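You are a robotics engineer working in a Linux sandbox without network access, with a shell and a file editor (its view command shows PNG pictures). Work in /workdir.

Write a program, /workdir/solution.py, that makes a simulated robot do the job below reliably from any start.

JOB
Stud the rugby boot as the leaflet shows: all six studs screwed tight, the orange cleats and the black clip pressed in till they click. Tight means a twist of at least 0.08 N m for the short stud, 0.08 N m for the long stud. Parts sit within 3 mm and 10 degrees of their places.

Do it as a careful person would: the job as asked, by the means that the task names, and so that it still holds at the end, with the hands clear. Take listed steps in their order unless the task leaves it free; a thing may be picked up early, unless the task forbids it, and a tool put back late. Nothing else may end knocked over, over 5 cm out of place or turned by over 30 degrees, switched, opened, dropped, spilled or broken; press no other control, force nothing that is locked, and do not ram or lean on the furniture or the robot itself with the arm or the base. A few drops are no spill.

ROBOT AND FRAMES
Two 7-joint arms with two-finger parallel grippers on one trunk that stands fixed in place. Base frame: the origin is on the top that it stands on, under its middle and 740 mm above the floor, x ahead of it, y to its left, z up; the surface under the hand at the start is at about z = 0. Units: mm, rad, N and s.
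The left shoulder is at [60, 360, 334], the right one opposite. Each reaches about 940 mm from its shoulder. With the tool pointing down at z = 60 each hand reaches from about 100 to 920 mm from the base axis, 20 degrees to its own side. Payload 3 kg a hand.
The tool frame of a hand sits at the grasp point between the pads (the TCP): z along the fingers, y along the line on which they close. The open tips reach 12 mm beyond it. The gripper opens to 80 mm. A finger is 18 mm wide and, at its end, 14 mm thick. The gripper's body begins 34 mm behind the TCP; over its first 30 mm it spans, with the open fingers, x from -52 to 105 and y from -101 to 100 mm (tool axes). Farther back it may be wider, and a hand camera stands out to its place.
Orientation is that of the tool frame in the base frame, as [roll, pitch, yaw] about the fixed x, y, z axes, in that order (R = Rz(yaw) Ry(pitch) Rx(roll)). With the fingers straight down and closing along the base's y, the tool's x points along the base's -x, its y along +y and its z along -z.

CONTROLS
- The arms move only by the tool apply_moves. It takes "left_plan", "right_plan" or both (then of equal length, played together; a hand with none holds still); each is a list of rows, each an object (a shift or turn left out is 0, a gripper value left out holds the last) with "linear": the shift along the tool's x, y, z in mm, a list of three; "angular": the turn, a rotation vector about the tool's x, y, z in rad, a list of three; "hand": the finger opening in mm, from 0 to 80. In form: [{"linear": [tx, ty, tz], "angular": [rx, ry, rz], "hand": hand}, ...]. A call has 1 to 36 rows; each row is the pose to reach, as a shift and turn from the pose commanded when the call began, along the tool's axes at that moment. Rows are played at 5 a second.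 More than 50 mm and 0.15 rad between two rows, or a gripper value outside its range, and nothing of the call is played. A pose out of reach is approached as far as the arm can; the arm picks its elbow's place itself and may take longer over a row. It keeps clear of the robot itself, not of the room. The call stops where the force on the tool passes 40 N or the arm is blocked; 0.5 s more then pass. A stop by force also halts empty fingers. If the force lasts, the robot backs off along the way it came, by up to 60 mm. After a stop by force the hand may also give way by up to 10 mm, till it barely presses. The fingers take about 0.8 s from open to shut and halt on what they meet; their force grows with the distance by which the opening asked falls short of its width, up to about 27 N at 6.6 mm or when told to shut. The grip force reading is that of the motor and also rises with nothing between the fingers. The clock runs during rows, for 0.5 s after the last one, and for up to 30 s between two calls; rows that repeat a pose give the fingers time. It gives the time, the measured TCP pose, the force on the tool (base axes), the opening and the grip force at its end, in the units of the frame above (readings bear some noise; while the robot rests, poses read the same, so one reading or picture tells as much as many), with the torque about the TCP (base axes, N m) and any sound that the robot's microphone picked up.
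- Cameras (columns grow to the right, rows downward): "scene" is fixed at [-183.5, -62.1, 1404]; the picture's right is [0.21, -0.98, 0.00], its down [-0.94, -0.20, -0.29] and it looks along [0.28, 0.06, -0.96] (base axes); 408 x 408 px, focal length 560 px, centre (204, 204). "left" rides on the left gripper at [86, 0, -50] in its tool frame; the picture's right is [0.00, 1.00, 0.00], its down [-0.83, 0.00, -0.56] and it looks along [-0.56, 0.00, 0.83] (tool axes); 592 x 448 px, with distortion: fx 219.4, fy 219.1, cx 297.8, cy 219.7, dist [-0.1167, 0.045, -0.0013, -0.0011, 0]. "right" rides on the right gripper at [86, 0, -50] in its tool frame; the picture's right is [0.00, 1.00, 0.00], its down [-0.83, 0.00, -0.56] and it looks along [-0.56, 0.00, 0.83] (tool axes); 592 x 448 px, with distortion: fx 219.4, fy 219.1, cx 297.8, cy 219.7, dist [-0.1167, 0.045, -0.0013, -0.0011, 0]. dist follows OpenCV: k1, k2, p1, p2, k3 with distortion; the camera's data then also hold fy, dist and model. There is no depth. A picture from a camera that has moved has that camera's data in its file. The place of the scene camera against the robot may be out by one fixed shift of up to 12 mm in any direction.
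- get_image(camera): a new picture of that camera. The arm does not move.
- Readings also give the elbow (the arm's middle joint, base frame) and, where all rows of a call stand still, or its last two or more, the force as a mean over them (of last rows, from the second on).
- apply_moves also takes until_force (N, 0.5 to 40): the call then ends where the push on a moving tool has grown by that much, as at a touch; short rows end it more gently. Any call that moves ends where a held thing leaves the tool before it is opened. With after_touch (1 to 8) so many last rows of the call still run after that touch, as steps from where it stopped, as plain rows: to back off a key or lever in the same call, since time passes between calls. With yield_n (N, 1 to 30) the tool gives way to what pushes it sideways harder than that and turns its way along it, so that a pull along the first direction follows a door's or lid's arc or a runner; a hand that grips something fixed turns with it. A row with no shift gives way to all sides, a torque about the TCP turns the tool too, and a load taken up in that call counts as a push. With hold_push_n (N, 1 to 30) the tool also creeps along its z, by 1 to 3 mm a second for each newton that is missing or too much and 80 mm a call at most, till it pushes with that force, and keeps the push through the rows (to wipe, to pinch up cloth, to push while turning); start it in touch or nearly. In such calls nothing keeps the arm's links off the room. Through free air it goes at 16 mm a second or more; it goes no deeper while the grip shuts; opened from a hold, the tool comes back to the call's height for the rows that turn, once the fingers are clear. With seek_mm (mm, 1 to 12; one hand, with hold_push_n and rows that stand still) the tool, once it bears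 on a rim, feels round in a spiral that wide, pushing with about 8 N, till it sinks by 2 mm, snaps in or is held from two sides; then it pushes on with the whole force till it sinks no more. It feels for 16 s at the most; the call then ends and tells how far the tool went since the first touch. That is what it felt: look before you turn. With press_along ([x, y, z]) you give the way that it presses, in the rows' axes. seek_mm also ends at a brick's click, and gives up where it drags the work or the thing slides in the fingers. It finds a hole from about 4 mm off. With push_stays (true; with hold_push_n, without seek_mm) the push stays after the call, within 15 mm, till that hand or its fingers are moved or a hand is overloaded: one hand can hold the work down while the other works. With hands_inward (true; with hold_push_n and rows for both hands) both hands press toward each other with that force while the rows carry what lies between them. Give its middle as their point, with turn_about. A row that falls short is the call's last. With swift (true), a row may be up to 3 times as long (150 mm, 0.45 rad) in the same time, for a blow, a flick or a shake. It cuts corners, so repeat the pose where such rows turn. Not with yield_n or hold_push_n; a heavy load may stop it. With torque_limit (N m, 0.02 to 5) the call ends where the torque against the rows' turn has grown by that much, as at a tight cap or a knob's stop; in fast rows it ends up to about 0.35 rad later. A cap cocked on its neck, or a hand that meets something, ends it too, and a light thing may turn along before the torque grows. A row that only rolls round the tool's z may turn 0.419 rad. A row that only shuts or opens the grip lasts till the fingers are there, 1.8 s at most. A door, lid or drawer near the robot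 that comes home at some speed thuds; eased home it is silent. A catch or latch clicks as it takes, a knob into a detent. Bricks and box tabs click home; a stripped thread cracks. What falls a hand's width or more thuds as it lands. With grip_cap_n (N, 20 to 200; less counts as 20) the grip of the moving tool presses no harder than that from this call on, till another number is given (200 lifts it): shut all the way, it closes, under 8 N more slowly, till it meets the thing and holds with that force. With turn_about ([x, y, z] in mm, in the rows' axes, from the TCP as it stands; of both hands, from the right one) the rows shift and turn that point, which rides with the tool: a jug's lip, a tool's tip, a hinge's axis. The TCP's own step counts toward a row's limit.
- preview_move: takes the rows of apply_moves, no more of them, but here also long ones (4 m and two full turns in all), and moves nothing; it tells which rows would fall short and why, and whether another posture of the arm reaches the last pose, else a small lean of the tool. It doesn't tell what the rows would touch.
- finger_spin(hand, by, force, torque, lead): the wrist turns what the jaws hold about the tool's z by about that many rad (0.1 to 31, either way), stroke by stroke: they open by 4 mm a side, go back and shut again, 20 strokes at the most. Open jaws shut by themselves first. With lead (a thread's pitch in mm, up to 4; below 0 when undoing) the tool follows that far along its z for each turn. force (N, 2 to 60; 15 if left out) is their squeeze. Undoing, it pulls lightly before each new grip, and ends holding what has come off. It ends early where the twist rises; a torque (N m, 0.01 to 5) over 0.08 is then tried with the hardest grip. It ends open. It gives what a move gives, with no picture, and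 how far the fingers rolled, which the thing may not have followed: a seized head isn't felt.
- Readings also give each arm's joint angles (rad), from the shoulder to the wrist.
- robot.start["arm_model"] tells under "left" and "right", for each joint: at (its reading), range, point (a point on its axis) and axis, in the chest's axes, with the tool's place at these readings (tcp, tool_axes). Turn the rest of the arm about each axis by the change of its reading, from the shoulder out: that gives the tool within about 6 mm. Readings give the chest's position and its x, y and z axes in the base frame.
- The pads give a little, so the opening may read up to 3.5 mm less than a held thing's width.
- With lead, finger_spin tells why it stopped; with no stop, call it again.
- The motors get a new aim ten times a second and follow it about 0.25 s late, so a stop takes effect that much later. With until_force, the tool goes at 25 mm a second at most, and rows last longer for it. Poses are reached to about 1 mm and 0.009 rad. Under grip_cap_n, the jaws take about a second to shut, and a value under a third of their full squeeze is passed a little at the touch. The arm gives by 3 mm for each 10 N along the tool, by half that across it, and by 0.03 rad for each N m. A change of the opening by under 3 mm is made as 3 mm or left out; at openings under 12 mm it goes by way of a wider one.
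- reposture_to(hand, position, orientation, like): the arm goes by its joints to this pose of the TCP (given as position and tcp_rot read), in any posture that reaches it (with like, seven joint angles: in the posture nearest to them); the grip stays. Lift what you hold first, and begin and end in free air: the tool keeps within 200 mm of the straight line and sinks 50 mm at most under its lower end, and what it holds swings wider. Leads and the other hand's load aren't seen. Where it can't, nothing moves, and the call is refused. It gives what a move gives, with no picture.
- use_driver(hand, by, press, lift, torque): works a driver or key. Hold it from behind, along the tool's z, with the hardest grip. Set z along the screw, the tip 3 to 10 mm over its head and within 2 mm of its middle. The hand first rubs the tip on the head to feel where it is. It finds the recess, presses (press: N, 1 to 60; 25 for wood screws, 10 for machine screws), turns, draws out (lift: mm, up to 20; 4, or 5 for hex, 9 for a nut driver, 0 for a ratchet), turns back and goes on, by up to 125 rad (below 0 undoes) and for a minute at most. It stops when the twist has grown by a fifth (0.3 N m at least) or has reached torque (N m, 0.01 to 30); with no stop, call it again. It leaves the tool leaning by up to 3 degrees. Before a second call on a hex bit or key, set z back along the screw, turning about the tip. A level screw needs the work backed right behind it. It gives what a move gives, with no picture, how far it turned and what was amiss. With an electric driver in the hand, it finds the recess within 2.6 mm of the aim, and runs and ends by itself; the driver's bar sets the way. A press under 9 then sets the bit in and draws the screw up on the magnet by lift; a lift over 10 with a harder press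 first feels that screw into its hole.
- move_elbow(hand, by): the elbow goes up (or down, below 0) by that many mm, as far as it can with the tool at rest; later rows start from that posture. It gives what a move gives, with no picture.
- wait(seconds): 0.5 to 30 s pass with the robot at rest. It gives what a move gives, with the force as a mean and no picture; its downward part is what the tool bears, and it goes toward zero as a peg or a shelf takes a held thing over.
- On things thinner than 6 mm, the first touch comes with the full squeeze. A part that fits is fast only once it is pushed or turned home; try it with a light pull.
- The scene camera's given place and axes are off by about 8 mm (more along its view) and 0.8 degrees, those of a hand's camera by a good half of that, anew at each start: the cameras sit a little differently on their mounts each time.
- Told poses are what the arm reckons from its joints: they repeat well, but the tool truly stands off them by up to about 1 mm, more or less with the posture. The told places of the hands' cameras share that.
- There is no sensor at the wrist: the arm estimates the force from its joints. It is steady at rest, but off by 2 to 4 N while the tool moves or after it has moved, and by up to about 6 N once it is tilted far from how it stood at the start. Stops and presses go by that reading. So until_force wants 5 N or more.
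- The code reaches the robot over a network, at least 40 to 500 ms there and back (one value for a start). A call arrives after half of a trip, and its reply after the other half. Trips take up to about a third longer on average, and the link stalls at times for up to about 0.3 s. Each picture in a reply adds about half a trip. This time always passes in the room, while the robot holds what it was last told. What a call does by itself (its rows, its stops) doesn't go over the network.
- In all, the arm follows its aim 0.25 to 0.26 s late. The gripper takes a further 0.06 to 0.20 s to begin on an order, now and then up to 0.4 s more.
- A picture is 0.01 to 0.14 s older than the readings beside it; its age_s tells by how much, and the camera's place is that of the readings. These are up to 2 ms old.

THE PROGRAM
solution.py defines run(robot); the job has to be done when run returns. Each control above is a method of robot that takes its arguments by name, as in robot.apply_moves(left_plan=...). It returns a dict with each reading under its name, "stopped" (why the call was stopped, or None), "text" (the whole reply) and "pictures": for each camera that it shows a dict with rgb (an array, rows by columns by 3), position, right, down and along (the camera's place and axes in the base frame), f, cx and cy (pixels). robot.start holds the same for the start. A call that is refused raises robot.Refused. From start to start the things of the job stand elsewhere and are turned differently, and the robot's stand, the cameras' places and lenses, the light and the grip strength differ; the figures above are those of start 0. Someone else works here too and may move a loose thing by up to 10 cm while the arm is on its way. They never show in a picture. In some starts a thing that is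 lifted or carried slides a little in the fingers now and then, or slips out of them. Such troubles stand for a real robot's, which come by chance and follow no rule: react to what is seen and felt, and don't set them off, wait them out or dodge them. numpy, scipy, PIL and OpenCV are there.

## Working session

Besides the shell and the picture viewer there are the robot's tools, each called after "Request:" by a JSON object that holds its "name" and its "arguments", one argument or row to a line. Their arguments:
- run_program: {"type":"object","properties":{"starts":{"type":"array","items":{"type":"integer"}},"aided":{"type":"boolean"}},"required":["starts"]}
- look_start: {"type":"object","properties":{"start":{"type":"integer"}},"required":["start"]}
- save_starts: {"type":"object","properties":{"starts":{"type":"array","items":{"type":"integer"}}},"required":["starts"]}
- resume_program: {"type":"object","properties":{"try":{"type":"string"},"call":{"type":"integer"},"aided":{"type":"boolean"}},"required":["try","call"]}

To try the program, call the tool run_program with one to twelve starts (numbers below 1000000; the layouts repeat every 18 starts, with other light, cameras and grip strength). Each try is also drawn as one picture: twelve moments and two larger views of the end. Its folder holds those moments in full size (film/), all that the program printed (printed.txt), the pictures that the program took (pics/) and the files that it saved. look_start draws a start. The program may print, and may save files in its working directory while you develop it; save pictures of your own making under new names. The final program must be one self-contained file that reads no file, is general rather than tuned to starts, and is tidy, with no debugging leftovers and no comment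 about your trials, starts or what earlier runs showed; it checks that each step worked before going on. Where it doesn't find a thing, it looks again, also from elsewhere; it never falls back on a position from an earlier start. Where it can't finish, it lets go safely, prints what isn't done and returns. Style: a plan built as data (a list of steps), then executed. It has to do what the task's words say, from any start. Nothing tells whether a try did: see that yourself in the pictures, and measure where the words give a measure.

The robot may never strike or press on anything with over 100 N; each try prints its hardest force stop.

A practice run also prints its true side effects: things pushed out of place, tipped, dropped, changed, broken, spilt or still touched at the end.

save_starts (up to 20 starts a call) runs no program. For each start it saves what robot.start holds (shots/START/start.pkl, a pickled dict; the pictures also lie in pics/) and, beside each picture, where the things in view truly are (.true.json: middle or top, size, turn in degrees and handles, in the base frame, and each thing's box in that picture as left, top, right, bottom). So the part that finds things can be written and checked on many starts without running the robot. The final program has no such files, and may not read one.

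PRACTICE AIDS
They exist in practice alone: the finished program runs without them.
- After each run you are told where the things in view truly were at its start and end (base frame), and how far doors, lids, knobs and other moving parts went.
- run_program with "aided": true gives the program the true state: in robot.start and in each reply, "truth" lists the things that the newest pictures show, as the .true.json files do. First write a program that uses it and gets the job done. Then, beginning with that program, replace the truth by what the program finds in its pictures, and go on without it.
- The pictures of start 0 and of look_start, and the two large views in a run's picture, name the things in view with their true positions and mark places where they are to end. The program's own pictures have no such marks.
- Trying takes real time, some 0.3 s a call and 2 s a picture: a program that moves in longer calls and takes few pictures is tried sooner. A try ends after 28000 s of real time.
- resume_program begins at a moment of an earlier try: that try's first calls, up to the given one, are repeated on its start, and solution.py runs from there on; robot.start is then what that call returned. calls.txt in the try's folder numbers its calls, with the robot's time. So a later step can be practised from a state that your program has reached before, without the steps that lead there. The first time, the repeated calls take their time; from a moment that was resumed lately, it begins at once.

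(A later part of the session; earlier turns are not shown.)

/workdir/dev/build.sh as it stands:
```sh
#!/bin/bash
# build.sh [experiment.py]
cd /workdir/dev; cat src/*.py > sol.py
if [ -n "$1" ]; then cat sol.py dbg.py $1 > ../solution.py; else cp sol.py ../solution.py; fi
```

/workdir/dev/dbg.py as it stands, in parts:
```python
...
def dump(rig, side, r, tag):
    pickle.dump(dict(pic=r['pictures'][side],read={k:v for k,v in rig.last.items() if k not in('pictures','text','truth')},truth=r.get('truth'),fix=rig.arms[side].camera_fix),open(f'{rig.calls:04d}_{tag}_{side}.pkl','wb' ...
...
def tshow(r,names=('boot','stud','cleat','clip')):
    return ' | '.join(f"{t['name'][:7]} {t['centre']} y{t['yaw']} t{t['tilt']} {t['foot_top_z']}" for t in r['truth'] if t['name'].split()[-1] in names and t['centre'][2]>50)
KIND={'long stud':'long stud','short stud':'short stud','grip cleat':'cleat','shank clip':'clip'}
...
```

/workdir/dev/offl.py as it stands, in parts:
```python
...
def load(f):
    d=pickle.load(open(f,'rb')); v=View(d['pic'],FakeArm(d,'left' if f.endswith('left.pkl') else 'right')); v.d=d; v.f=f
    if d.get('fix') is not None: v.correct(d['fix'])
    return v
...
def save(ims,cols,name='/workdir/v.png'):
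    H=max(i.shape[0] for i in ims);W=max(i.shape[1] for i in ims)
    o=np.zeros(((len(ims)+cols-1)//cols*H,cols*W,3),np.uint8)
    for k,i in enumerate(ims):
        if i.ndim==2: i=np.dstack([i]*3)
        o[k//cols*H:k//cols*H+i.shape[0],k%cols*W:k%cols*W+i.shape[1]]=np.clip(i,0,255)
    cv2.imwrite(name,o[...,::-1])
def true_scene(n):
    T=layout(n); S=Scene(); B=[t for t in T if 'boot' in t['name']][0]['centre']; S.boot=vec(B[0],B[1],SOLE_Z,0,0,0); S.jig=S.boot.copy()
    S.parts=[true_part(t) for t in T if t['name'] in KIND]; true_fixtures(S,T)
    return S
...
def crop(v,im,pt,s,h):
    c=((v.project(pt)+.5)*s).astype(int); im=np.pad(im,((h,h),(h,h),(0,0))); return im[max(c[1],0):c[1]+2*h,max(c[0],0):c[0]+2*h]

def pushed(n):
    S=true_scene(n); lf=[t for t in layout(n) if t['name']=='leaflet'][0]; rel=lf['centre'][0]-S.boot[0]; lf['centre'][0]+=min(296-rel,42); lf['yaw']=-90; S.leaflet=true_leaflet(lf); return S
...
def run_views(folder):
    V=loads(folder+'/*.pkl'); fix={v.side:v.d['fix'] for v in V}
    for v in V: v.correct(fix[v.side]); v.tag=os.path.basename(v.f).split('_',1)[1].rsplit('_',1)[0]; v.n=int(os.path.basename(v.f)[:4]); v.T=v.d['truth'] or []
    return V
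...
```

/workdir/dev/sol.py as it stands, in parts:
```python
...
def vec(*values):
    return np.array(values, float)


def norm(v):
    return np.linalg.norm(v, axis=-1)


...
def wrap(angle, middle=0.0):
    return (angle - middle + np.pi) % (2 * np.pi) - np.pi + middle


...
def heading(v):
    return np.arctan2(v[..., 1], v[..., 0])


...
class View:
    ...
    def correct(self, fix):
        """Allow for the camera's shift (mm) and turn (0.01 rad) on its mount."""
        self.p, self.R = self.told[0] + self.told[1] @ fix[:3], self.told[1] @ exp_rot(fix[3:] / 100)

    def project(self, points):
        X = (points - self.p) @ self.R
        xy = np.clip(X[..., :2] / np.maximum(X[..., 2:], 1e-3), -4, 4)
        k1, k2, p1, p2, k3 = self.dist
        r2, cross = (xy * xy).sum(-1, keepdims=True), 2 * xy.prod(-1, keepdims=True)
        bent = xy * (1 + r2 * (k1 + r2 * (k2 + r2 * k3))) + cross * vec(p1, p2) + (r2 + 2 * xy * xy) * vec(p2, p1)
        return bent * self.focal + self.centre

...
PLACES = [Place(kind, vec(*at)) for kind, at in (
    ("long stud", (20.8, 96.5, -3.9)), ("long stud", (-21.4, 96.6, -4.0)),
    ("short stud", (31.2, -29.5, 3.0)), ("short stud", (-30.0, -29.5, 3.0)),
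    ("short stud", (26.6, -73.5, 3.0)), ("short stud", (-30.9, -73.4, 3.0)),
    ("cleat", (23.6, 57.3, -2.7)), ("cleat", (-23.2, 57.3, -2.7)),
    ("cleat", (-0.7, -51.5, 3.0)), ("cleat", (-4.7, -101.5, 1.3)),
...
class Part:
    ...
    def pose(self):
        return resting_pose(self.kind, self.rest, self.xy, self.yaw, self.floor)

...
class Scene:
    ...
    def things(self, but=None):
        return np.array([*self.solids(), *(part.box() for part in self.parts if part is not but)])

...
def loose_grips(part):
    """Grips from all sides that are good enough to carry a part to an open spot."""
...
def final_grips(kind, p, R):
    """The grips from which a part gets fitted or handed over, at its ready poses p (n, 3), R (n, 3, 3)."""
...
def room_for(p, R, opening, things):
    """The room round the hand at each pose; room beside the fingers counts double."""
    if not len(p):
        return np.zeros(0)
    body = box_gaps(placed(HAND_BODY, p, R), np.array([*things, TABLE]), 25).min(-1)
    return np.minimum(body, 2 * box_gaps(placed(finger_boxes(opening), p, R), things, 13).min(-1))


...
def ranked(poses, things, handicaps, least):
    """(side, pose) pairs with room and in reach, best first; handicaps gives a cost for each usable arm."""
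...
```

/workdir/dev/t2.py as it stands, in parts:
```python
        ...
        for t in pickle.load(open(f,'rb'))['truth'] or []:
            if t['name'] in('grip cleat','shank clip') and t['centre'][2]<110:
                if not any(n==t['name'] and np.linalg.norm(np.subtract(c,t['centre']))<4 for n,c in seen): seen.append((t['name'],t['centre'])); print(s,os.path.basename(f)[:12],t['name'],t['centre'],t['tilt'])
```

View /workdir/start0/pics/000_right.png

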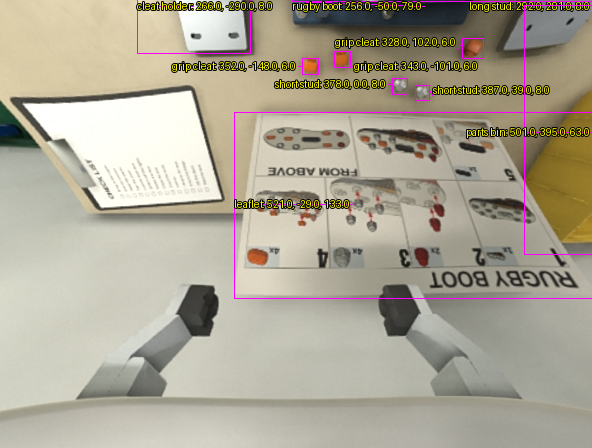

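```bash
cd /workdir/dev; cat offl.py; cat layouts.py | head -30; cat t_grip.py; cat res.sh lg.sh fit.sh b1.py; ls ../runs | tail -20
```

```text
# offline world from saved truth
import sys; sys.path.insert(0,'/workdir/dev')
exec(open('/workdir/dev/sol.py').read()); exec(open('/workdir/dev/dbg.py').read()); exec(open('/workdir/dev/truthrig.py').read())
from layouts import things as _things
BOOTS={1:(306,-100),4:(356,-50),13:(356,50)}
ODD={(12,'cleat holder'):dict(centre=[295,-150,8],yaw=-110),(17,'stud holder'):dict(centre=[345,215,8],yaw=-105)}
def layout(n):
    T=_things(n); names=[t['name'] for t in T]
    if 'rugby boot' not in names: T.append(dict(name='rugby boot',centre=[*BOOTS[n],79],size=[248,88,95],yaw=-90))
    B=vec(*[t for t in T if t['name']=='rugby boot'][0]['centre'])
    for name,off,size,z in (('stud holder',(10,235),(84,132,16),8),('cleat holder',(10,-240),(92,132,16),8),('parts bin',(245,445),(150,235,125),63),('clipboard',(245,-445),(320,230,18),9)):
        if name not in names and (n,name) in ODD: T.append(dict(name=name,size=size,**ODD[n,name]))
        elif name not in names: T.append(dict(name=name,centre=[B[0]+off[0],B[1]+off[1],z],size=size,yaw=-90))
    return T
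import glob
class FakeArm:
    def __init__(s,d,side): s.side=side; s.d=d; s.camera_fix=np.zeros(6)
    def measured(s): r=s.d['read']; return vec(*r[s.side+'_position']),Rotation.from_euler('xyz',r[s.side+'_tcp_rot']).as_matrix()
    def hand_boxes(s): return np.vstack([finger_boxes(s.d['read'][s.side+'_finger_gap']),HAND_BODY])
def load(f):
    d=pickle.load(open(f,'rb')); v=View(d['pic'],FakeArm(d,'left' if f.endswith('left.pkl') else 'right')); v.d=d; v.f=f
    if d.get('fix') is not None: v.correct(d['fix'])
    return v
def loads(pat): return [load(f) for f in sorted(glob.glob('/workdir/runs/'+pat))]
def save(ims,cols,name='/workdir/v.png'):
    H=max(i.shape[0] for i in ims);W=max(i.shape[1] for i in ims)
    o=np.zeros(((len(ims)+cols-1)//cols*H,cols*W,3),np.uint8)
    for k,i in enumerate(ims):
        if i.ndim==2: i=np.dstack([i]*3)
        o[k//cols*H:k//cols*H+i.shape[0],k%cols*W:k%cols*W+i.shape[1]]=np.clip(i,0,255)
    cv2.imwrite(name,o[...,::-1])
def true_scene(n):
    T=layout(n); S=Scene(); B=[t for t in T if 'boot' in t['name']][0]['centre']; S.boot=vec(B[0],B[1],SOLE_Z,0,0,0); S.jig=S.boot.copy()
    S.parts=[true_part(t) for t in T if t['name'] in KIND]; true_fixtures(S,T)
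    return S
def draw(v,boxes,s=3,col=(0,255,0),im=None):
    if im is None: im=np.ascontiguousarray(cv2.resize(v.rgb,None,fx=s,fy=s,interpolation=cv2.INTER_CUBIC).clip(0,255).astype(np.uint8))
    for b in boxes:
        for ax in range(3):
            for s1 in(-1,1):
                for s2 in(-1,1):
                    c=np.zeros((9,3)); c[:,ax]=np.linspace(-1,1,9); c[:,(ax+1)%3]=s1; c[:,(ax+2)%3]=s2
                    uv=v.project(b[3]+(c*b[4])@b[:3].T)
                    cv2.polylines(im,[((uv+.5)*s).astype(np.int32)],False,col,1)
    return im
def crop(v,im,pt,s,h):
    c=((v.project(pt)+.5)*s).astype(int); im=np.pad(im,((h,h),(h,h),(0,0))); return im[max(c[1],0):c[1]+2*h,max(c[0],0):c[0]+2*h]

def pushed(n):
    S=true_scene(n); lf=[t for t in layout(n) if t['name']=='leaflet'][0]; rel=lf['centre'][0]-S.boot[0]; lf['centre'][0]+=min(296-rel,42); lf['yaw']=-90; S.leaflet=true_leaflet(lf); return S
def calibrated(pat,S):
    V=loads(pat); pose=S.boot
    for side in SIDES:
        W=[v for v in V if v.f.endswith(side+'.pkl')]; C=[v for v in W if 'calib' in v.f]
        for v in C: v.correct(np.zeros(6))
        sg=sum((sight_boot(v,pose,PLACES)[1] for v in C),[]); pose,fix,seen=fit_boot(sg,pose,np.zeros(6)); print(side,pose,fix,len(seen))
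        for v in W: v.correct(fix)
    return V
import os
def run_views(folder):
    V=loads(folder+'/*.pkl'); fix={v.side:v.d['fix'] for v in V}
    for v in V: v.correct(fix[v.side]); v.tag=os.path.basename(v.f).split('_',1)[1].rsplit('_',1)[0]; v.n=int(os.path.basename(v.f)[:4]); v.T=v.d['truth'] or []
    return V
def loose(T): return [true_part(t) for t in T if t['name'] in KIND and t['centre'][2]<40]
def target(v,V=None):
    P=loose(v.T)
    if not P: return None
    if v.tag in('hover','confirm'): p,R=FakeArm(v.d,v.side).measured(); aim=p[:2]
    else: aim=v.p[:2]
    return min(P,key=lambda q:norm(q.xy-aim))
D=[18,19,20,23,24,25,26,30,31,32,33,35]
import json,glob,numpy as np
def things(n):
    out=[]
    for f in sorted(glob.glob(f'/workdir/shots/{n}/pics/*.true.json')+glob.glob(f'/workdir/shots/{n}/*.true.json')):
        d=json.load(open(f)); d=d if isinstance(d,list) else d.get('things',d)
        for t in d:
            if not any(x['name']==t['name'] and np.linalg.norm(np.array(x['centre'])-t['centre'])<3 for x in out): out.append(t)
    return out
if __name__=='__main__':
    for n in range(18):
        T=things(n)
        print(n,' '.join(f"{t['name'].replace('grip ','').replace('rugby ','').replace('shank ','').replace(' stud','')}({t['centre'][0]:.0f},{t['centre'][1]:.0f};{t['yaw']+90:.0f})" for t in T if t['name'] not in('parts bin','clipboard')), sum(t['name'].split()[-1] in('stud','cleat','clip') for t in T))
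exec(open('/workdir/dev/offl.py').read())
H={'left':0,'right':0}
for n in eval(sys.argv[1]):
    S=pushed(n); s=''; t0=time.time(); S.fitted=PLACES[:6] if len(sys.argv)>2 else []
    for part in S.parts:
        th=S.things(part)
        r=next(ranked(loose_grips(part),th,H,0.1),None)
        if not r: s+=f'\n    NONE {part} boot={S.boot[:2]}'; continue
        side,b=r; sd=next(ranked(set_downs(S,part,b,H),th,{side:0},4),None); vp=view_poses(part.middle(),th,(125,150,185,230),b.R); v=next(ranked(vp,th,{side:0},10),None)
        if b.cost>8.5 or sd is None or v is None or v[1].cost>7 or sd[1].cost>7:
            s+=f"\n    {part.kind} {part.rest} {part.xy-S.boot[:2]} {side} cost {b.cost:.1f} room {room_for(b.p[None],b.R[None],b.opening[None],th)[0]:.1f} pitch {np.arcsin(b.R[2,0]):.2f} askew {np.degrees(wrap(heading(-b.R[:,0])-part.yaw)):.0f} spare {b.opening-b.width:.0f} back {b.back}"
            s+=f" | down {sd and (sd[1].p.round(),round(sd[1].cost,1))} | view {v and ((v[1].p+v[1].R@CAMERA_AT-part.middle()).round(),round(v[1].cost,1))}"
    print(n,round(time.time()-t0,1),s,flush=True)
#!/bin/bash
# res.sh statefile body.py : build a solution that starts from a frozen state
cd /workdir/dev; python - "$1" > e_state.py <<'P'
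import sys; print('STATE=',open(sys.argv[1],'rb').read())
P
cat >> e_state.py <<'P'
def resumed(robot,calls=0):
    global RIG
    rig=RIG=Rig(robot); thaw(rig,pickle.loads(STATE)); rig.calls=calls
    for a in rig.arms.values(): a.p,a.R=a.measured()
    return rig
P
cat log.py e_full.py e_state.py $2 > e.py; ./build.sh e.py
#!/bin/bash
# lg.sh run from to : compact log
awk -v a=$2 -v b=$3 '{ if ($1!="##") n=$1; if (n>=a && n<=b) print }' /workdir/runs/$1/log.txt | sed -E 's/ \[[-0-9. ]*\] (\[|$)/ \1/; s/\[ +/[/g; s/ +/ /g; s/ apply / /; s/^([0-9]+) [a-z_>]*>([a-z_]+>[a-z_]+>[a-z_]+) /\1 \2 /; s/ right / R /; s/ left / L /' | cut -c1-${4:-200}
#!/bin/bash
# fit.sh run from to : contact phases, compact
python3 - "$@" <<'P'
import sys,re
run,a,b=sys.argv[1],int(sys.argv[2]),int(sys.argv[3]); n=0; out=''
for l in open(f'/workdir/runs/{run}/log.txt'):
    if l[0].isdigit(): n=int(l.split()[0])
    if not a<=n<=b: continue
    if l.startswith('## boot'):
        v=re.search(r'\[([^]]*)\] (\d+)',l); t=re.search(r'rugby b (\[[^]]*\] y\S+ t\S+)',l); out+=f"\n boot {' '.join(v[1].split())} n{v[2]} {t[1] if t else ''} |"
    elif l.startswith('## rise'): out+=' r'+l.split()[2]
    elif l.startswith(('## STEP','## TROUBLE')): out+='\n'+l[3:100].strip()
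    elif re.search('bear_down|snap_in>line|catch_thread>line|finge ',l):
        p=re.search(r'p=\[([^]]*)\]',l)[1].split(); F=re.search(r'F=\[([^]]*)\]',l)[1].split()
        k='b' if 'bear_down' in l else 'S' if 'finge ' in l else ''
        if k=='b' and not out.rstrip().split()[-1].startswith('b'): out+=f'\n   {n} ({p[0]},{p[1]})'
        out+=f" {k}{p[2]}:{F[2]}"+(' SNAP' if 'heard' in l else '')+(' '+' '.join(re.findall(r'rolled: (\S+?)\'|(rose)',l)[0]) if k=='S' else '')+(' TIGHT' if 'rose' in l else '')
print(out)
P
def run(robot):
    rig=resumed(robot,650); arm=rig.arms['left']; S=rig.scene
    arm.opening=0; arm.laden=True; S.boot=vec(310.07,2.57,122.87,0.07,0.01,1.3)
    arm.p=S.mouth(PLACES[4])+22.5*UP; R=arm.R
    def B():
        r=robot.get_image(camera='left'); t=[t for t in r['truth'] if t['name']=='rugby boot'][0]; rig.calls+=1; dump(rig,'left',r,'x')
        return t,f"({t['centre'][0]:.0f},{t['centre'][1]:.0f},y{t['yaw']+90:.0f},t{t['tilt']})"
    def go(z):
        arm.line(np.r_[arm.p[:2],z],step=2,rest=2); t,s=B(); print(f" {arm.measured()[0]} F{arm.reading('contact_force')} {s}",extra(rig.last)); return t
    arm.line(arm.p); B()
    for z in (142.6,141.3,140.0,138.7,137.4,146,152): t=go(z)
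    if t['tilt']>2:
        o,RB=boot_axes(S.boot); q=o+RB@vec(-28,-51.5,0)
        arm.line(np.r_[arm.p[:2],165]); arm.line(np.r_[q[:2],165]); arm.line(np.r_[q[:2],152])
        for z in (150,148,146,144,142,140,152): go(z)
020_start35
021_start22
021_start27
021_start38
022_start27
023_start21
023_start22
023_start23
023_start24
023_start26
023_start27
023_start28
023_start29
023_start34
023_start38
024_start27
025_start27
026_start27
027_start4
028_start4
```

```bash
cd /workdir/dev; ./fit.sh 023_start27 600 800 | cut -c1-260 | head -50; for r in 024 025 026; do echo == $r; cat ../runs/${r}_start27/printed.txt | cut -c1-200 | head -30; done
```

```text
 boot 310.07 2.57 122.87 0.07 0.01 1.3 n5 [308.0, 4.0, 79.0] y-89.0 t0 |
   653 (337.6,-71.) b142.7:-0.5 b141.8:-0.6 b140.1:0.6 b139.2:0.1 b138.7:2.8 138.3:3.7 145.6:-1.2 rinf r1.5 151.3:-1.3 rinf r2.0 152.3:-0.3
   674 (338.,-68.4) b143.1:0.1 b141.7:0.7 b140.9:0.8 b139.4:0.9 b138.1:2.7 138.3:2.6 145.4:-2.6 rinf r1.0 152.2:-1.9 rinf r2.0 152.5:0.
   695 (338.1,-71.9) b142.2:-0.3 b140.9:0.3 b139.3:0.9 b138.5:2.1 b138.2:5.2 138.:2.8 144.:-0.5 rinf r1.5 149.9:-1.9 rinf r2.5 151.4:-0.3
 boot 321.42 0.88 122.87 0.04 0.11 -1.56 n2 [312.0, 3.0, 80.0] y-92.0 t11 |
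 boot 322.17 0.74 122.9 0.07 0.13 -2.83 n4 [312.0, 3.0, 80.0] y-92.0 t11 |
   723 (348.5,-72.8) b142.8:0.9 b141.5:0.8 b140.:1.2 b139.:0.6 b138.4:2.9 137.4:0.6 144.3:-1.3 rinf rinf 143.:4.3 141.7:7.4 S139.5:0.2 SNAP 2.094  S139.5:0.8 0.0  S139.5:0.3 0.0  S139.5:0.2 0.0  S139.5:0.4 0.0 
 boot 325.54 -5.44 122.89 0.04 0.11 4.61 n2 [315.0, -5.0, 81.0] y-89.0 t14 |
TROUBLE the short stud did not come tight
 boot 325.56 -5.47 122.92 0.02 0.12 4.58 n2 [315.0, -5.0, 81.0] y-89.0 t14 | S142.2:-0.2 0.0  S142.2:-0.2 0.0  S142.2:-0.2 0.0  S142.2:-0.2 0.0  S142.2:-0.2 0.0 
 boot 325.58 -5.32 122.96 -0. 0.13 4.36 n2 [315.0, -5.0, 81.0] y-89.0 t14 |
TROUBLE the short stud did not come tight
 boot 325.55 -5.42 122.92 0.03 0.11 4.6 n2 [315.0, -5.0, 81.0] y-89.0 t14 | S141.8:1. 0.0  S141.8:1. 0.0  S141.8:1. 0.0  S141.8:1. 0.0  S141.8:1.1 0.0 
 boot 325.44 -5.36 123.04 -0.02 0.14 4.7 n2 [315.0, -5.0, 81.0] y-89.0 t14 |
TROUBLE the short stud did not come tight
 boot 325.31 -5.43 122.96 0.02 0.12 4.79 n2 [315.0, -5.0, 81.0] y-89.0 t14 |
== 024
place [ 26.6 -73.5   3. ]
   1.5 z143.1 F2.2 (308,4,y0,t0)>(308,4,y0,t0)
   2.5 z142.6 F4.3 (309,4,y0,t1)>(308,4,y1,t0)
   3.5 z142.3 F4.8 (309,4,y0,t2)>(308,4,y1,t0)
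   4.5 z141.9 F6.5 (309,4,y0,t2)>(308,4,y1,t0)
   5.5 z141.6 F9.0 (309,4,y0,t3)>(308,4,y1,t0)
place [-30.9 -73.4   3. ]
   1.5 z143.1 F2.5 (308,4,y1,t0)>(308,4,y1,t0)
   2.5 z142.8 F5.0 (307,4,y1,t1)>(308,4,y1,t0)
   3.5 z142.4 F6.2 (307,4,y1,t1)>(308,4,y1,t0)
   4.5 z142.3 F8.6 (307,4,y1,t1)>(308,4,y1,t0)
   5.5 z141.7 F9.8 (307,4,y2,t2)>(308,4,y1,t0)
place [ 31.2 -29.5   3. ]
   1.5 z143.4 F5.1 (308,4,y1,t1)>(308,4,y1,t0)
   2.5 z143.3 F4.6 (308,4,y1,t1)>(308,4,y1,t0)
   3.5 z142.9 F6.1 (308,4,y0,t1)>(308,4,y1,t0)
   4.5 z142.5 F7.9 (309,4,y0,t2)>(308,4,y1,t0)
   5.5 z142.3 F8.6 (309,4,y0,t2)>(308,4,y1,t0)
place [-30.  -29.5   3. ]
   1.5 z143.2 F3.7 (307,4,y1,t1)>(308,4,y1,t0)
   2.5 z143.4 F7.4 (307,4,y1,t1)>(308,4,y1,t0)
   3.5 z143.0 F7.0 (307,4,y1,t1)>(308,4,y1,t0)
   4.5 z143.1 F10.2 (307,4,y1,t1)>(308,4,y1,t0)
   5.5 z142.8 F10.4 (307,4,y1,t2)>(308,4,y1,t0)
== 025
 [337.9 -71.2 143.8] F[-0.7 -1.1  0.3] (308,3,y0,t1) []
 [337.6 -71.  142.7] F[-0.9  0.3  0.7] (308,3,y1,t0) []
 [337.9 -71.1 142.5] F[-0.4  0.6  3.2] (309,3,y1,t1) []
 [338.5 -71.4 142.4] F[-0.2  1.1  5. ] (309,3,y1,t1) []
 [339.1 -71.4 141.9] F[0.3 0.8 6.4] (309,3,y0,t2) []
 [339.4 -71.5 141.7] F[1.4 1.6 8.9] (309,3,y0,t2) []
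 [338.2 -71.5 146.3] F[ 0.3  0.4 -2. ] (309,3,y1,t0) []
 [338.2 -71.3 151.9] F[ 0.1  0.3 -1.2] (309,3,y1,t0) []
== 026
 [337.6 -71.4 143. ] F[ 0.6 -1.8  0.2] (307,2,y2,t0) []
 [337.7 -71.4 143. ] F[ 0.1 -3.4  2.1] (307,2,y2,t0) []
 [338.  -71.5 142.8] F[-0.3 -2.5  6.6] (308,2,y2,t0) []
 [338.8 -71.6 142.5] F[ 0.  -2.1  8.7] (308,2,y2,t1) []
 [339.1 -71.7 142.3] F[ 1.5 -1.3 11.2] (308,2,y2,t1) []
 [337.8 -71.2 146.3] F[-0.3 -1.  -0.5] (307,2,y2,t0) []
 [337.8 -71.3 151.9] F[-0.1 -1.3 -2. ] (307,2,y2,t0) []
```

```bash
cd /workdir/dev; ./build.sh; cat > t_x.py <<'E'
exec(open('/workdir/dev/offl.py').read())
H={'left':0,'right':0}
for n in range(18):
    for nm,S in (('orig',true_scene(n)),('push',pushed(n))):
        C=[p for p in S.parts if p.kind=='clip']
        if not C: print(n,'no clip seen'); break
        part=C[0]; S.parts=C; S.fitted=PLACES[:10]; th=S.things(part)
        g=final_grips('clip',*(v[None] for v in part.pose())); o=list(ranked(g,th,H,6)) if part.rest=='upright' else []
        r=next(ranked(loose_grips(part),th,H,4),None); r0=r or next(ranked(loose_grips(part),th,H,0.1),None)
        s='NONE'
        if r0:
            side,b=r0; s=f"{side} cost {b.cost:.1f} room {room_for(b.p[None],b.R[None],b.opening[None],th)[0]:.1f} pitch {np.arcsin(b.R[2,0]):.2f} askew {np.degrees(wrap(heading(-b.R[:,0])-part.yaw)):.0f} width {b.width:.0f} spare {b.opening-b.width:.0f}"
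        print(n,nm,part.rest,(part.xy-S.boot[:2]).round(),f'f{part.floor} yaw{np.degrees(wrap(part.yaw)):.0f} leaf{S.leaflet[0][0]-S.boot[0]:.0f}',[s_ for s_,_ in o],s)
        if o or r and r[1].cost<6: break
E
python t_x.py
```

```text
0 orig upright [-206. -141.] f0 yaw-119 leaf167 [] left cost 6.6 room 13.9 pitch -0.38 askew 38 width 48 spare 13
0 push upright [-206. -141.] f0 yaw-119 leaf198 [] left cost 6.6 room 13.9 pitch -0.38 askew 38 width 48 spare 13
1 orig upright [105.  60.] f0 yaw-7 leaf163 [] left cost 10.6 room 4.1 pitch 0.14 askew -165 width 53 spare 13
1 push upright [105.  60.] f0 yaw-7 leaf198 [] right cost 3.7 room 15.5 pitch -0.00 askew -173 width 54 spare 13
2 orig upright [108. 105.] f0 yaw-83 leaf169 [] NONE
2 push upright [108. 105.] f0 yaw-83 leaf198 ['left', 'right'] left cost 8.3 room 8.2 pitch -0.28 askew -38 width 48 spare 13
3 orig upright [116. -49.] f0 yaw-68 leaf169 [] NONE
3 push upright [116. -49.] f0 yaw-68 leaf198 [] right cost 9.9 room 5.5 pitch -0.14 askew -142 width 48 spare 13
4 orig upright [-119.  -36.] f0 yaw120 leaf165 [] left cost 5.2 room 14.5 pitch 0.49 askew 15 width 53 spare 13
5 orig upright [-235. -298.] f0 yaw-42 leaf146 ['left'] left cost 3.0 room 24.6 pitch 0.21 askew -180 width 54 spare 13
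6 orig leaning [  60. -123.] f0 yaw177 leaf169 [] right cost 22.8 room 2.5 pitch -0.50 askew -30 width 51 spare 13
6 push leaning [  60. -123.] f0 yaw177 leaf198 [] right cost 10.5 room 5.1 pitch -0.42 askew 7 width 55 spare 13
7 orig upright [-198. -275.] f0 yaw-102 leaf151 ['left', 'left'] left cost 2.5 room 25.0 pitch -0.00 askew -180 width 54 spare 13
8 orig upright [  70. -391.] f0 yaw102 leaf169 ['right', 'right'] left cost 4.6 room 17.6 pitch -0.28 askew -158 width 51 spare 13
9 orig upright [-127.  -14.] f0 yaw74 leaf169 [] left cost 10.9 room 4.7 pitch 0.14 askew 142 width 48 spare 13
9 push upright [-127.  -14.] f0 yaw74 leaf198 [] left cost 10.9 room 4.7 pitch 0.14 askew 142 width 48 spare 13
10 orig upright [-175.  -26.] f0 yaw141 leaf169 ['right', 'right'] right cost 2.5 room 25.0 pitch -0.00 askew 0 width 54 spare 13
11 orig upright [-203. -105.] f0 yaw67 leaf169 ['left', 'right'] left cost 4.9 room 16.9 pitch -0.38 askew 22 width 51 spare 13
12 orig leaning [-134. -133.] f0 yaw-24 leaf161 [] left cost 2.8 room 25.0 pitch 0.14 askew -180 width 54 spare 13
13 orig upright [133.  18.] f0 yaw-27 leaf169 [] left cost 23.1 room 1.0 pitch 0.21 askew 15 width 53 spare 13
13 push upright [133.  18.] f0 yaw-27 leaf198 [] left cost 4.7 room 15.8 pitch 0.35 askew 15 width 53 spare 13
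14 orig upright [ -99. -140.] f0 yaw-98 leaf169 [] left cost 3.7 room 23.3 pitch -0.34 askew 172 width 54 spare 13
15 orig upright [99. 27.] f0 yaw-127 leaf166 [] NONE
15 push upright [99. 27.] f0 yaw-127 leaf198 [] left cost 7.2 room 10.9 pitch -0.14 askew -38 width 48 spare 13
16 orig upright [-160.  -76.] f0 yaw-99 leaf162 ['left', 'right'] left cost 4.1 room 13.2 pitch -0.00 askew -172 width 54 spare 13
17 orig upright [  95. -187.] f0 yaw49 leaf150 [] left cost 6.8 room 9.8 pitch 0.49 askew -173 width 54 spare 13
17 push upright [  95. -187.] f0 yaw49 leaf192 [] right cost 5.4 room 12.1 pitch -0.21 askew 22 width 51 spare 13
```

```bash
cd /workdir/dev; cat t_match.py; python -c "
import pickle;d=pickle.load(open('fix023.pkl','rb'));print(type(d),list(d.items())[:2])"; grep -h "match.*clip" ../runs/023_start*/log.txt | awk '{print $3,$5,$(NF-7),$(NF-6),$(NF-5),$(NF-4),$(NF-3),$(NF-2),$(NF-1),$NF}' | grep -v "^1" | head -60
```

```text
exec(open('/workdir/dev/offl.py').read())
cv2.setNumThreads(1)
from multiprocessing import Pool
SET=pickle.load(open('set.pkl','rb'))
def scene_of(T):
    S=Scene(); B=[t for t in T if 'boot' in t['name']][0]['centre']; S.boot=vec(B[0],B[1],SOLE_Z,0,0,0); S.jig=S.boot.copy(); true_fixtures(S,T); return S
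def one(k):
    f,tag,p,T=SET[k]; v=load(f); p=Part(**p); S=scene_of(T); rng=np.random.default_rng(k)
    if tag in('close','inspect'):
        g=replace(p,xy=p.xy+rng.uniform(-4,4,2)); q,s,lead=match_part([v],S,g,8,SHAPES[p.kind].rests,np.radians(np.arange(0,360,15)))
    else:
        g=replace(p,xy=p.xy+rng.uniform(-1,1,2),yaw=p.yaw+rng.uniform(-.05,.05)); q,s,lead=match_part([v],S,g,4,[p.rest],[g.yaw])
    per=2 if p.rest=='upright' else 1; e=np.degrees(wrap(per*(q.yaw-p.yaw))/per); d=turn(2,-p.yaw)[:2,:2]@(q.xy-p.xy)
    im=cv2.resize(v.rgb,None,fx=2,fy=2,interpolation=cv2.INTER_CUBIC).clip(0,255).astype(np.uint8); P,R=q.pose()
    raw=crop(v,im.copy(),p.middle(),2,70)
    for piece in (SHAPES[p.kind].foot,*SHAPES[p.kind].body):
        cv2.polylines(im,[cv2.convexHull((((v.project(P+piece@R.T)+.5)*2-.5)*16).astype(np.int32))],True,(0,255,0),1,cv2.LINE_AA,4)
    c=np.ascontiguousarray(np.hstack([raw,crop(v,im,p.middle(),2,70)])); cv2.putText(c,f'{k} {tag[0]} {q.rest[:3]} e{e:.0f} {d[0]:.1f},{d[1]:.1f} s{s:.2f} l{lead:.2f}',(0,10),0,0.4,(255,255,0))
    return dict(k=k,kind=p.kind,tag=tag,ok=q.rest==p.rest,e=e,d=d,s=s,lead=lead,im=c,dw=q.xy-p.xy)
def test(kinds,tags,show=True):
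    K=[k for k,s in enumerate(SET) if s[2]['kind'] in kinds and s[1] in tags]
    with Pool(2) as pool: Rs=pool.map(one,K)
    bad=[]
    for kind in kinds:
        for tag in tags:
            r=[x for x in Rs if x['kind']==kind and x['tag']==tag]; g=[x for x in r if x['ok'] and abs(x['e'])<12 and norm(x['d'])<3.2]; b=[x for x in r if not any(x is y for y in g)]; bad+=b
            if g: print(kind,tag,len(g),'/',len(r),'yaw sd %.1f'%np.std([x['e'] for x in g]),'d',np.mean([x['d'] for x in g],0),np.std([x['d'] for x in g],0),'score',np.quantile([x['s'] for x in g],[0,.1,.5]),'lead',np.quantile([x['lead'] for x in g],[0,.1,.5]),'bad',[(x['k'],round(float(x['s']),2),round(float(x['lead']),2)) for x in b][:6])
    if show: save([x['im'] for x in bad+Rs[::7]][:36],6)
    return Rs
if __name__=='__main__':
    t=time.time(); test(list(SHAPES),['close','hover']); print(time.time()-t)
<class 'dict'> [((21, 'right'), array([ 0.87307307, -1.68912325, -2.5807266 , -1.01369626,  0.55041082,
       -0.1014633 ])), ((21, 'left'), array([-0.77127391, -1.78377516,  2.33279608, -0.29156055,  0.28616827,
        0.28163643]))]
2 upright f0 s6.88 l0.69 true upright d[-0.2 1.6] dy1
3 upright f0 s6.70 l1.11 true upright d[0.2 1.6] dy-179
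2 upright f0 s7.16 l0.64 true upright d[-0.7 0.6] dy1
3 upright s6.93 l1.11 true upright d[-0.7 1. ] dy180
2 upright f0 s6.95 l0.55 true upright d[-1.3 0.4] dy180
3 upright f0 s7.05 l1.03 true upright d[-1.3 0.4] dy180
2 upright s3.70 l0.00 true lying d[ 3.7 -1.4] dy1
3 upright s4.36 l0.19 true lying d[ 3.7 -1.4] dy179
2 leaning f0 s4.19 l0.12 true lying d[-1.5 -0.8] dy-179
3 upright f0 s4.23 l0.11 true lying d[0.1 2.4] dy179
2 leaning f0 s4.15 l0.03 true lying d[-0.7 3.6] dy-179
3 upright f0 s4.50 l0.09 true lying d[0.5 2.8] dy180
2 upright f0 s4.13 l0.00 true lying d[0.5 2.8] dy-179
3 upright f0 s4.26 l0.02 true lying d[0.1 3.2] dy-0
2 upright f0 s4.17 l0.17 true lying d[-2.9 3.2] dy180
3 upright f0 s4.52 l0.08 true lying d[-1.7 2.8] dy178
2 upright f0 s4.31 l0.20 true lying d[-2.9 2.8] dy180
3 upright f0 s4.70 l0.17 true lying d[-1.3 2.8] dy180
2 upright f0 s4.16 l0.09 true lying d[-1.3 2.2] dy175
3 lying f0 s4.57 l0.08 true lying d[-0.1 1.4] dy180
2 upright f0 s6.23 l0.45 true upright d[1.3 0.8] dy1
3 upright f0 s6.61 l0.98 true upright d[0.9 1.2] dy-180
2 upright f0 s7.34 l0.58 true upright d[0.4 0.6] dy0
3 upright f0 s7.08 l1.18 true upright d[0.4 0.6] dy0
2 upright f0 s7.12 l0.48 true upright d[-0.4 -0.3] dy-1
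3 upright f0 s7.13 l0.65 true upright d[-0.4 -0.3] dy-1
2 leaning f0 s6.08 l0.14 true leaning d[-0.7 1.2] dy-0
3 upright f0 s6.19 l0.01 true leaning d[-1.1 1.2] dy-179
2 leaning f0 s6.17 l0.13 true leaning d[-0.7 1.2] dy-0
3 leaning f0 s6.25 l0.02 true leaning d[-0.7 1.2] dy-0
2 leaning s6.79 l0.01 true leaning d[-0.6 1. ] dy1
3 upright f0 s6.74 l0.05 true leaning d[-0.2 0.6] dy180
2 leaning f0 s5.81 l0.33 true leaning d[-0.8 1.6] dy1
3 leaning f0 s5.83 l0.16 true leaning d[-0.8 1.6] dy1
2 upright s6.58 l0.44 true upright d[ 0. -1.7] dy-179
3 upright s6.93 l0.53 true upright d[ 0. -1.7] dy180
2 upright s6.34 l0.41 true upright d[ 1.2 -1.1] dy-179
3 upright s5.85 l0.47 true upright d[ 1.2 -1.5] dy-0
2 upright s6.88 l0.64 true upright d[ 0.2 -0.7] dy1
3 upright s6.04 l0.58 true upright d[ 0.2 -0.7] dy-179
2 upright f0 s7.19 l0.70 true upright d[-0.4 0.6] dy-1
3 upright f0 s7.44 l1.05 true upright d[-0.4 0.6] dy-1
2 upright f0 s6.71 l0.64 true upright d[-1.3 -0.2] dy-0
3 upright f0 s6.90 l0.95 true upright d[-1.3 -0.2] dy180
2 upright f0 s6.66 l0.57 true upright d[-0.6 -0.9] dy179
3 upright f0 s6.71 l0.53 true upright d[-0.6 -0.9] dy179
2 upright f0 s7.04 l0.41 true upright d[2. 0.1] dy-0
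3 upright f0 s6.89 l0.44 true upright d[2. 0.1] dy-2
```

```bash
cd /workdir/dev; cat > t_clip.py <<'E'
exec(open('/workdir/dev/offl.py').read())
cv2.setNumThreads(1)
FIX=pickle.load(open('fix023.pkl','rb'))
groups=[]
for n in (21,22,23,24,26,27,28,29,34,38):
    V=run_views(f'023_start{n}'); cur=[]
    for v in V:
        v.correct(FIX[n,v.side])
        c=[t for t in v.T if t['name']=='shank clip' and t['centre'][2]<40]
        if v.tag=='inspect' and c and norm(v.project(vec(*c[0]['centre']))-vec(296,160))<200 and norm(v.p[:2]-c[0]['centre'][:2])<130 and any(l.startswith('## match') and 'clip' in l for l in [open(f'../runs/023_start{n}/log.txt').read().split(f'\n{v.n-1} ')[1].split('\n')[1]]):
            cur.append(v); t=c[0]
            if len(cur)==3: groups.append((n,t,cur)); cur=[]
        else: cur=[]
print(len(groups))
pickle.dump([(n,t,[v.f for v in W]) for n,t,W in groups],open('clipset.pkl','wb'))
ims=[]
for n,t,W in groups:
    print(n,W[0].n,t['centre'],t['tilt'],t['yaw'],t['foot_top_z'],t['size'])
    if t['tilt']>5 and len(ims)<24:
        for v in W:
            im=cv2.resize(v.rgb,None,fx=2,fy=2,interpolation=cv2.INTER_CUBIC).clip(0,255).astype(np.uint8); c=np.ascontiguousarray(crop(v,im,vec(*t['centre']),2,90)); cv2.putText(c,f"{n} t{t['tilt']}",(0,12),0,.5,(255,255,0)); ims.append(c)
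save(ims,6)
E
python t_clip.py
```

```text
13
21 230 [472.0, 1.0, 8.0] 0 -158.0 [0.0, 15.0] [54.0, 21.0, 15.0]
21 274 [472.0, 1.0, 8.0] 0 -158.0 [0.0, 15.0] [54.0, 21.0, 15.0]
21 301 [459.0, 10.0, 8.0] 0 149.0 [0.0, 15.0] [54.0, 21.0, 15.0]
22 374 [237.0, -86.0, 8.0] 0 30.0 [0.0, 15.0] [54.0, 21.0, 15.0]
22 416 [175.0, -98.0, 8.0] 0 30.0 [0.0, 15.0] [54.0, 21.0, 15.0]
23 250 [121.0, -148.0, 8.0] 0 -132.0 [0.0, 15.0] [54.0, 21.0, 15.0]
26 251 [376.0, -391.0, 8.0] 0 12.0 [0.0, 15.0] [54.0, 21.0, 15.0]
27 346 [179.0, -14.0, 8.0] 0 -16.0 [0.0, 15.0] [54.0, 21.0, 15.0]
27 380 [170.0, -24.0, 8.0] 0 37.0 [0.0, 15.0] [54.0, 21.0, 15.0]
28 216 [181.0, 124.0, 8.0] 0 51.0 [0.0, 15.0] [54.0, 21.0, 15.0]
29 396 [153.0, -55.0, 8.0] 0 -23.0 [0.0, 15.0] [54.0, 21.0, 15.0]
34 296 [196.0, -26.0, 8.0] 0 171.0 [0.0, 15.0] [54.0, 21.0, 15.0]
38 375 [464.0, 55.0, 8.0] 0 -173.0 [0.0, 15.0] [54.0, 21.0, 15.0]Traceback (most recent call last):
  File "/workdir/dev/t_clip.py", line 22, in <module>
    save(ims,6)
    ~~~~^^^^^^^
  File "<string>", line 26, in save
ValueError: max() iterable argument is empty
```

View /workdir/v.png

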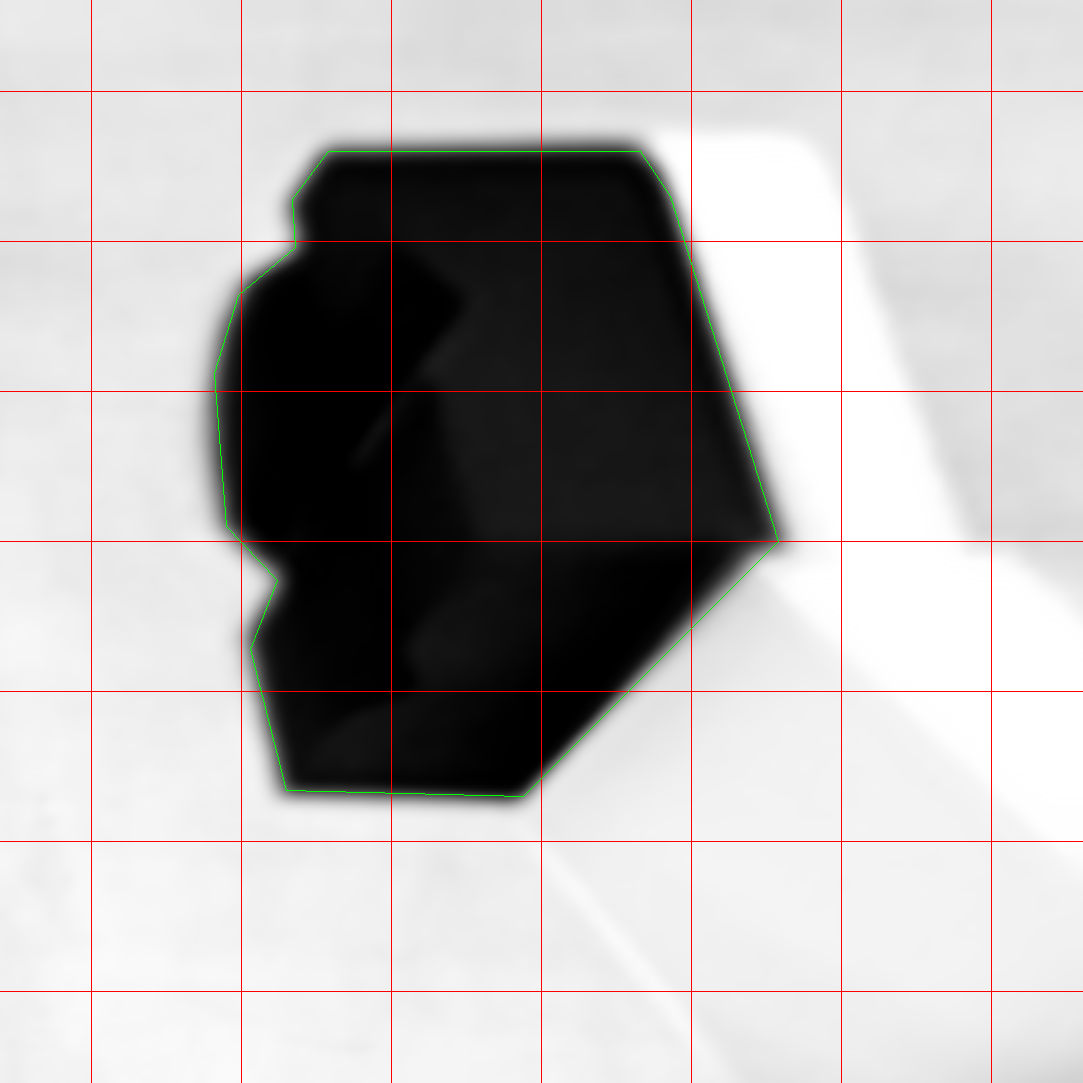

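```bash
cd /workdir/dev; cat > t_clip.py <<'E'
exec(open('/workdir/dev/offl.py').read())
cv2.setNumThreads(1)
FIX=pickle.load(open('fix023.pkl','rb'))
groups=[]
for n in (21,22,23,24,26,27,28,29,34,38):
    F=sorted(glob.glob(f'../runs/023_start{n}/*inspect*.pkl')); c=0
    for l in open(f'../runs/023_start{n}/log.txt'):
        if l[0].isdigit(): c=int(l.split()[0])
        if l.startswith('## match 3 clip'):
            W=[load(f) for f in [f for f in F if int(os.path.basename(f)[:4])<=c+1][-3:]]
            for v in W: v.correct(FIX[n,v.side])
            t=[t for v in W for t in v.d['truth'] if t['name']=='shank clip']
            if t: groups.append((n,t[-1],W))
pickle.dump([(n,t,[v.f for v in W]) for n,t,W in groups],open('clipset.pkl','wb'))
ims=[]
for n,t,W in groups:
    if t['tilt']>5:
        print(n,W[0].f[-25:],t['centre'],t['tilt'],t['yaw'],t['foot_top_z'],t['size'])
        for v in W:
            im=cv2.resize(v.rgb,None,fx=2,fy=2,interpolation=cv2.INTER_CUBIC).clip(0,255).astype(np.uint8); c=np.ascontiguousarray(crop(v,im,vec(*t['centre']),2,90)); cv2.putText(c,f"{n} t{t['tilt']}",(0,12),0,.5,(255,255,0)); ims.append(c)
save(ims[:36],6)
E
python t_clip.py
```

```text
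21 21/0337_inspect_right.pkl [434.0, 1.0, 11.0] 90 -159.0 [0.0, 21.0] [54.0, 21.0, 15.0]
21 21/0365_inspect_right.pkl [428.0, 4.0, 11.0] 90 148.0 [0.0, 21.0] [54.0, 21.0, 15.0]
21 21/0391_inspect_right.pkl [428.0, 4.0, 11.0] 90 148.0 [0.0, 21.0] [54.0, 21.0, 15.0]
21 21/0429_inspect_right.pkl [428.0, 4.0, 11.0] 90 148.0 [0.0, 21.0] [54.0, 21.0, 15.0]
21 21/0466_inspect_right.pkl [433.0, 4.0, 11.0] 90 177.0 [0.0, 21.0] [54.0, 21.0, 15.0]
21 21/0496_inspect_right.pkl [433.0, 4.0, 11.0] 90 177.0 [0.0, 21.0] [54.0, 21.0, 15.0]
21 t21/0543_inspect_left.pkl [431.0, 3.0, 11.0] 90 -152.0 [0.0, 21.0] [54.0, 21.0, 15.0]
24 t24/0260_inspect_left.pkl [416.0, -73.0, 7.0] 31 87.0 [-5.0, 19.0] [54.0, 21.0, 15.0]
24 t24/0278_inspect_left.pkl [416.0, -73.0, 7.0] 31 87.0 [-5.0, 19.0] [54.0, 21.0, 15.0]
24 24/0324_inspect_right.pkl [416.0, -73.0, 7.0] 31 87.0 [-5.0, 19.0] [54.0, 21.0, 15.0]
24 24/0358_inspect_right.pkl [417.0, -58.0, 7.0] 31 109.0 [-5.0, 19.0] [54.0, 21.0, 15.0]
```

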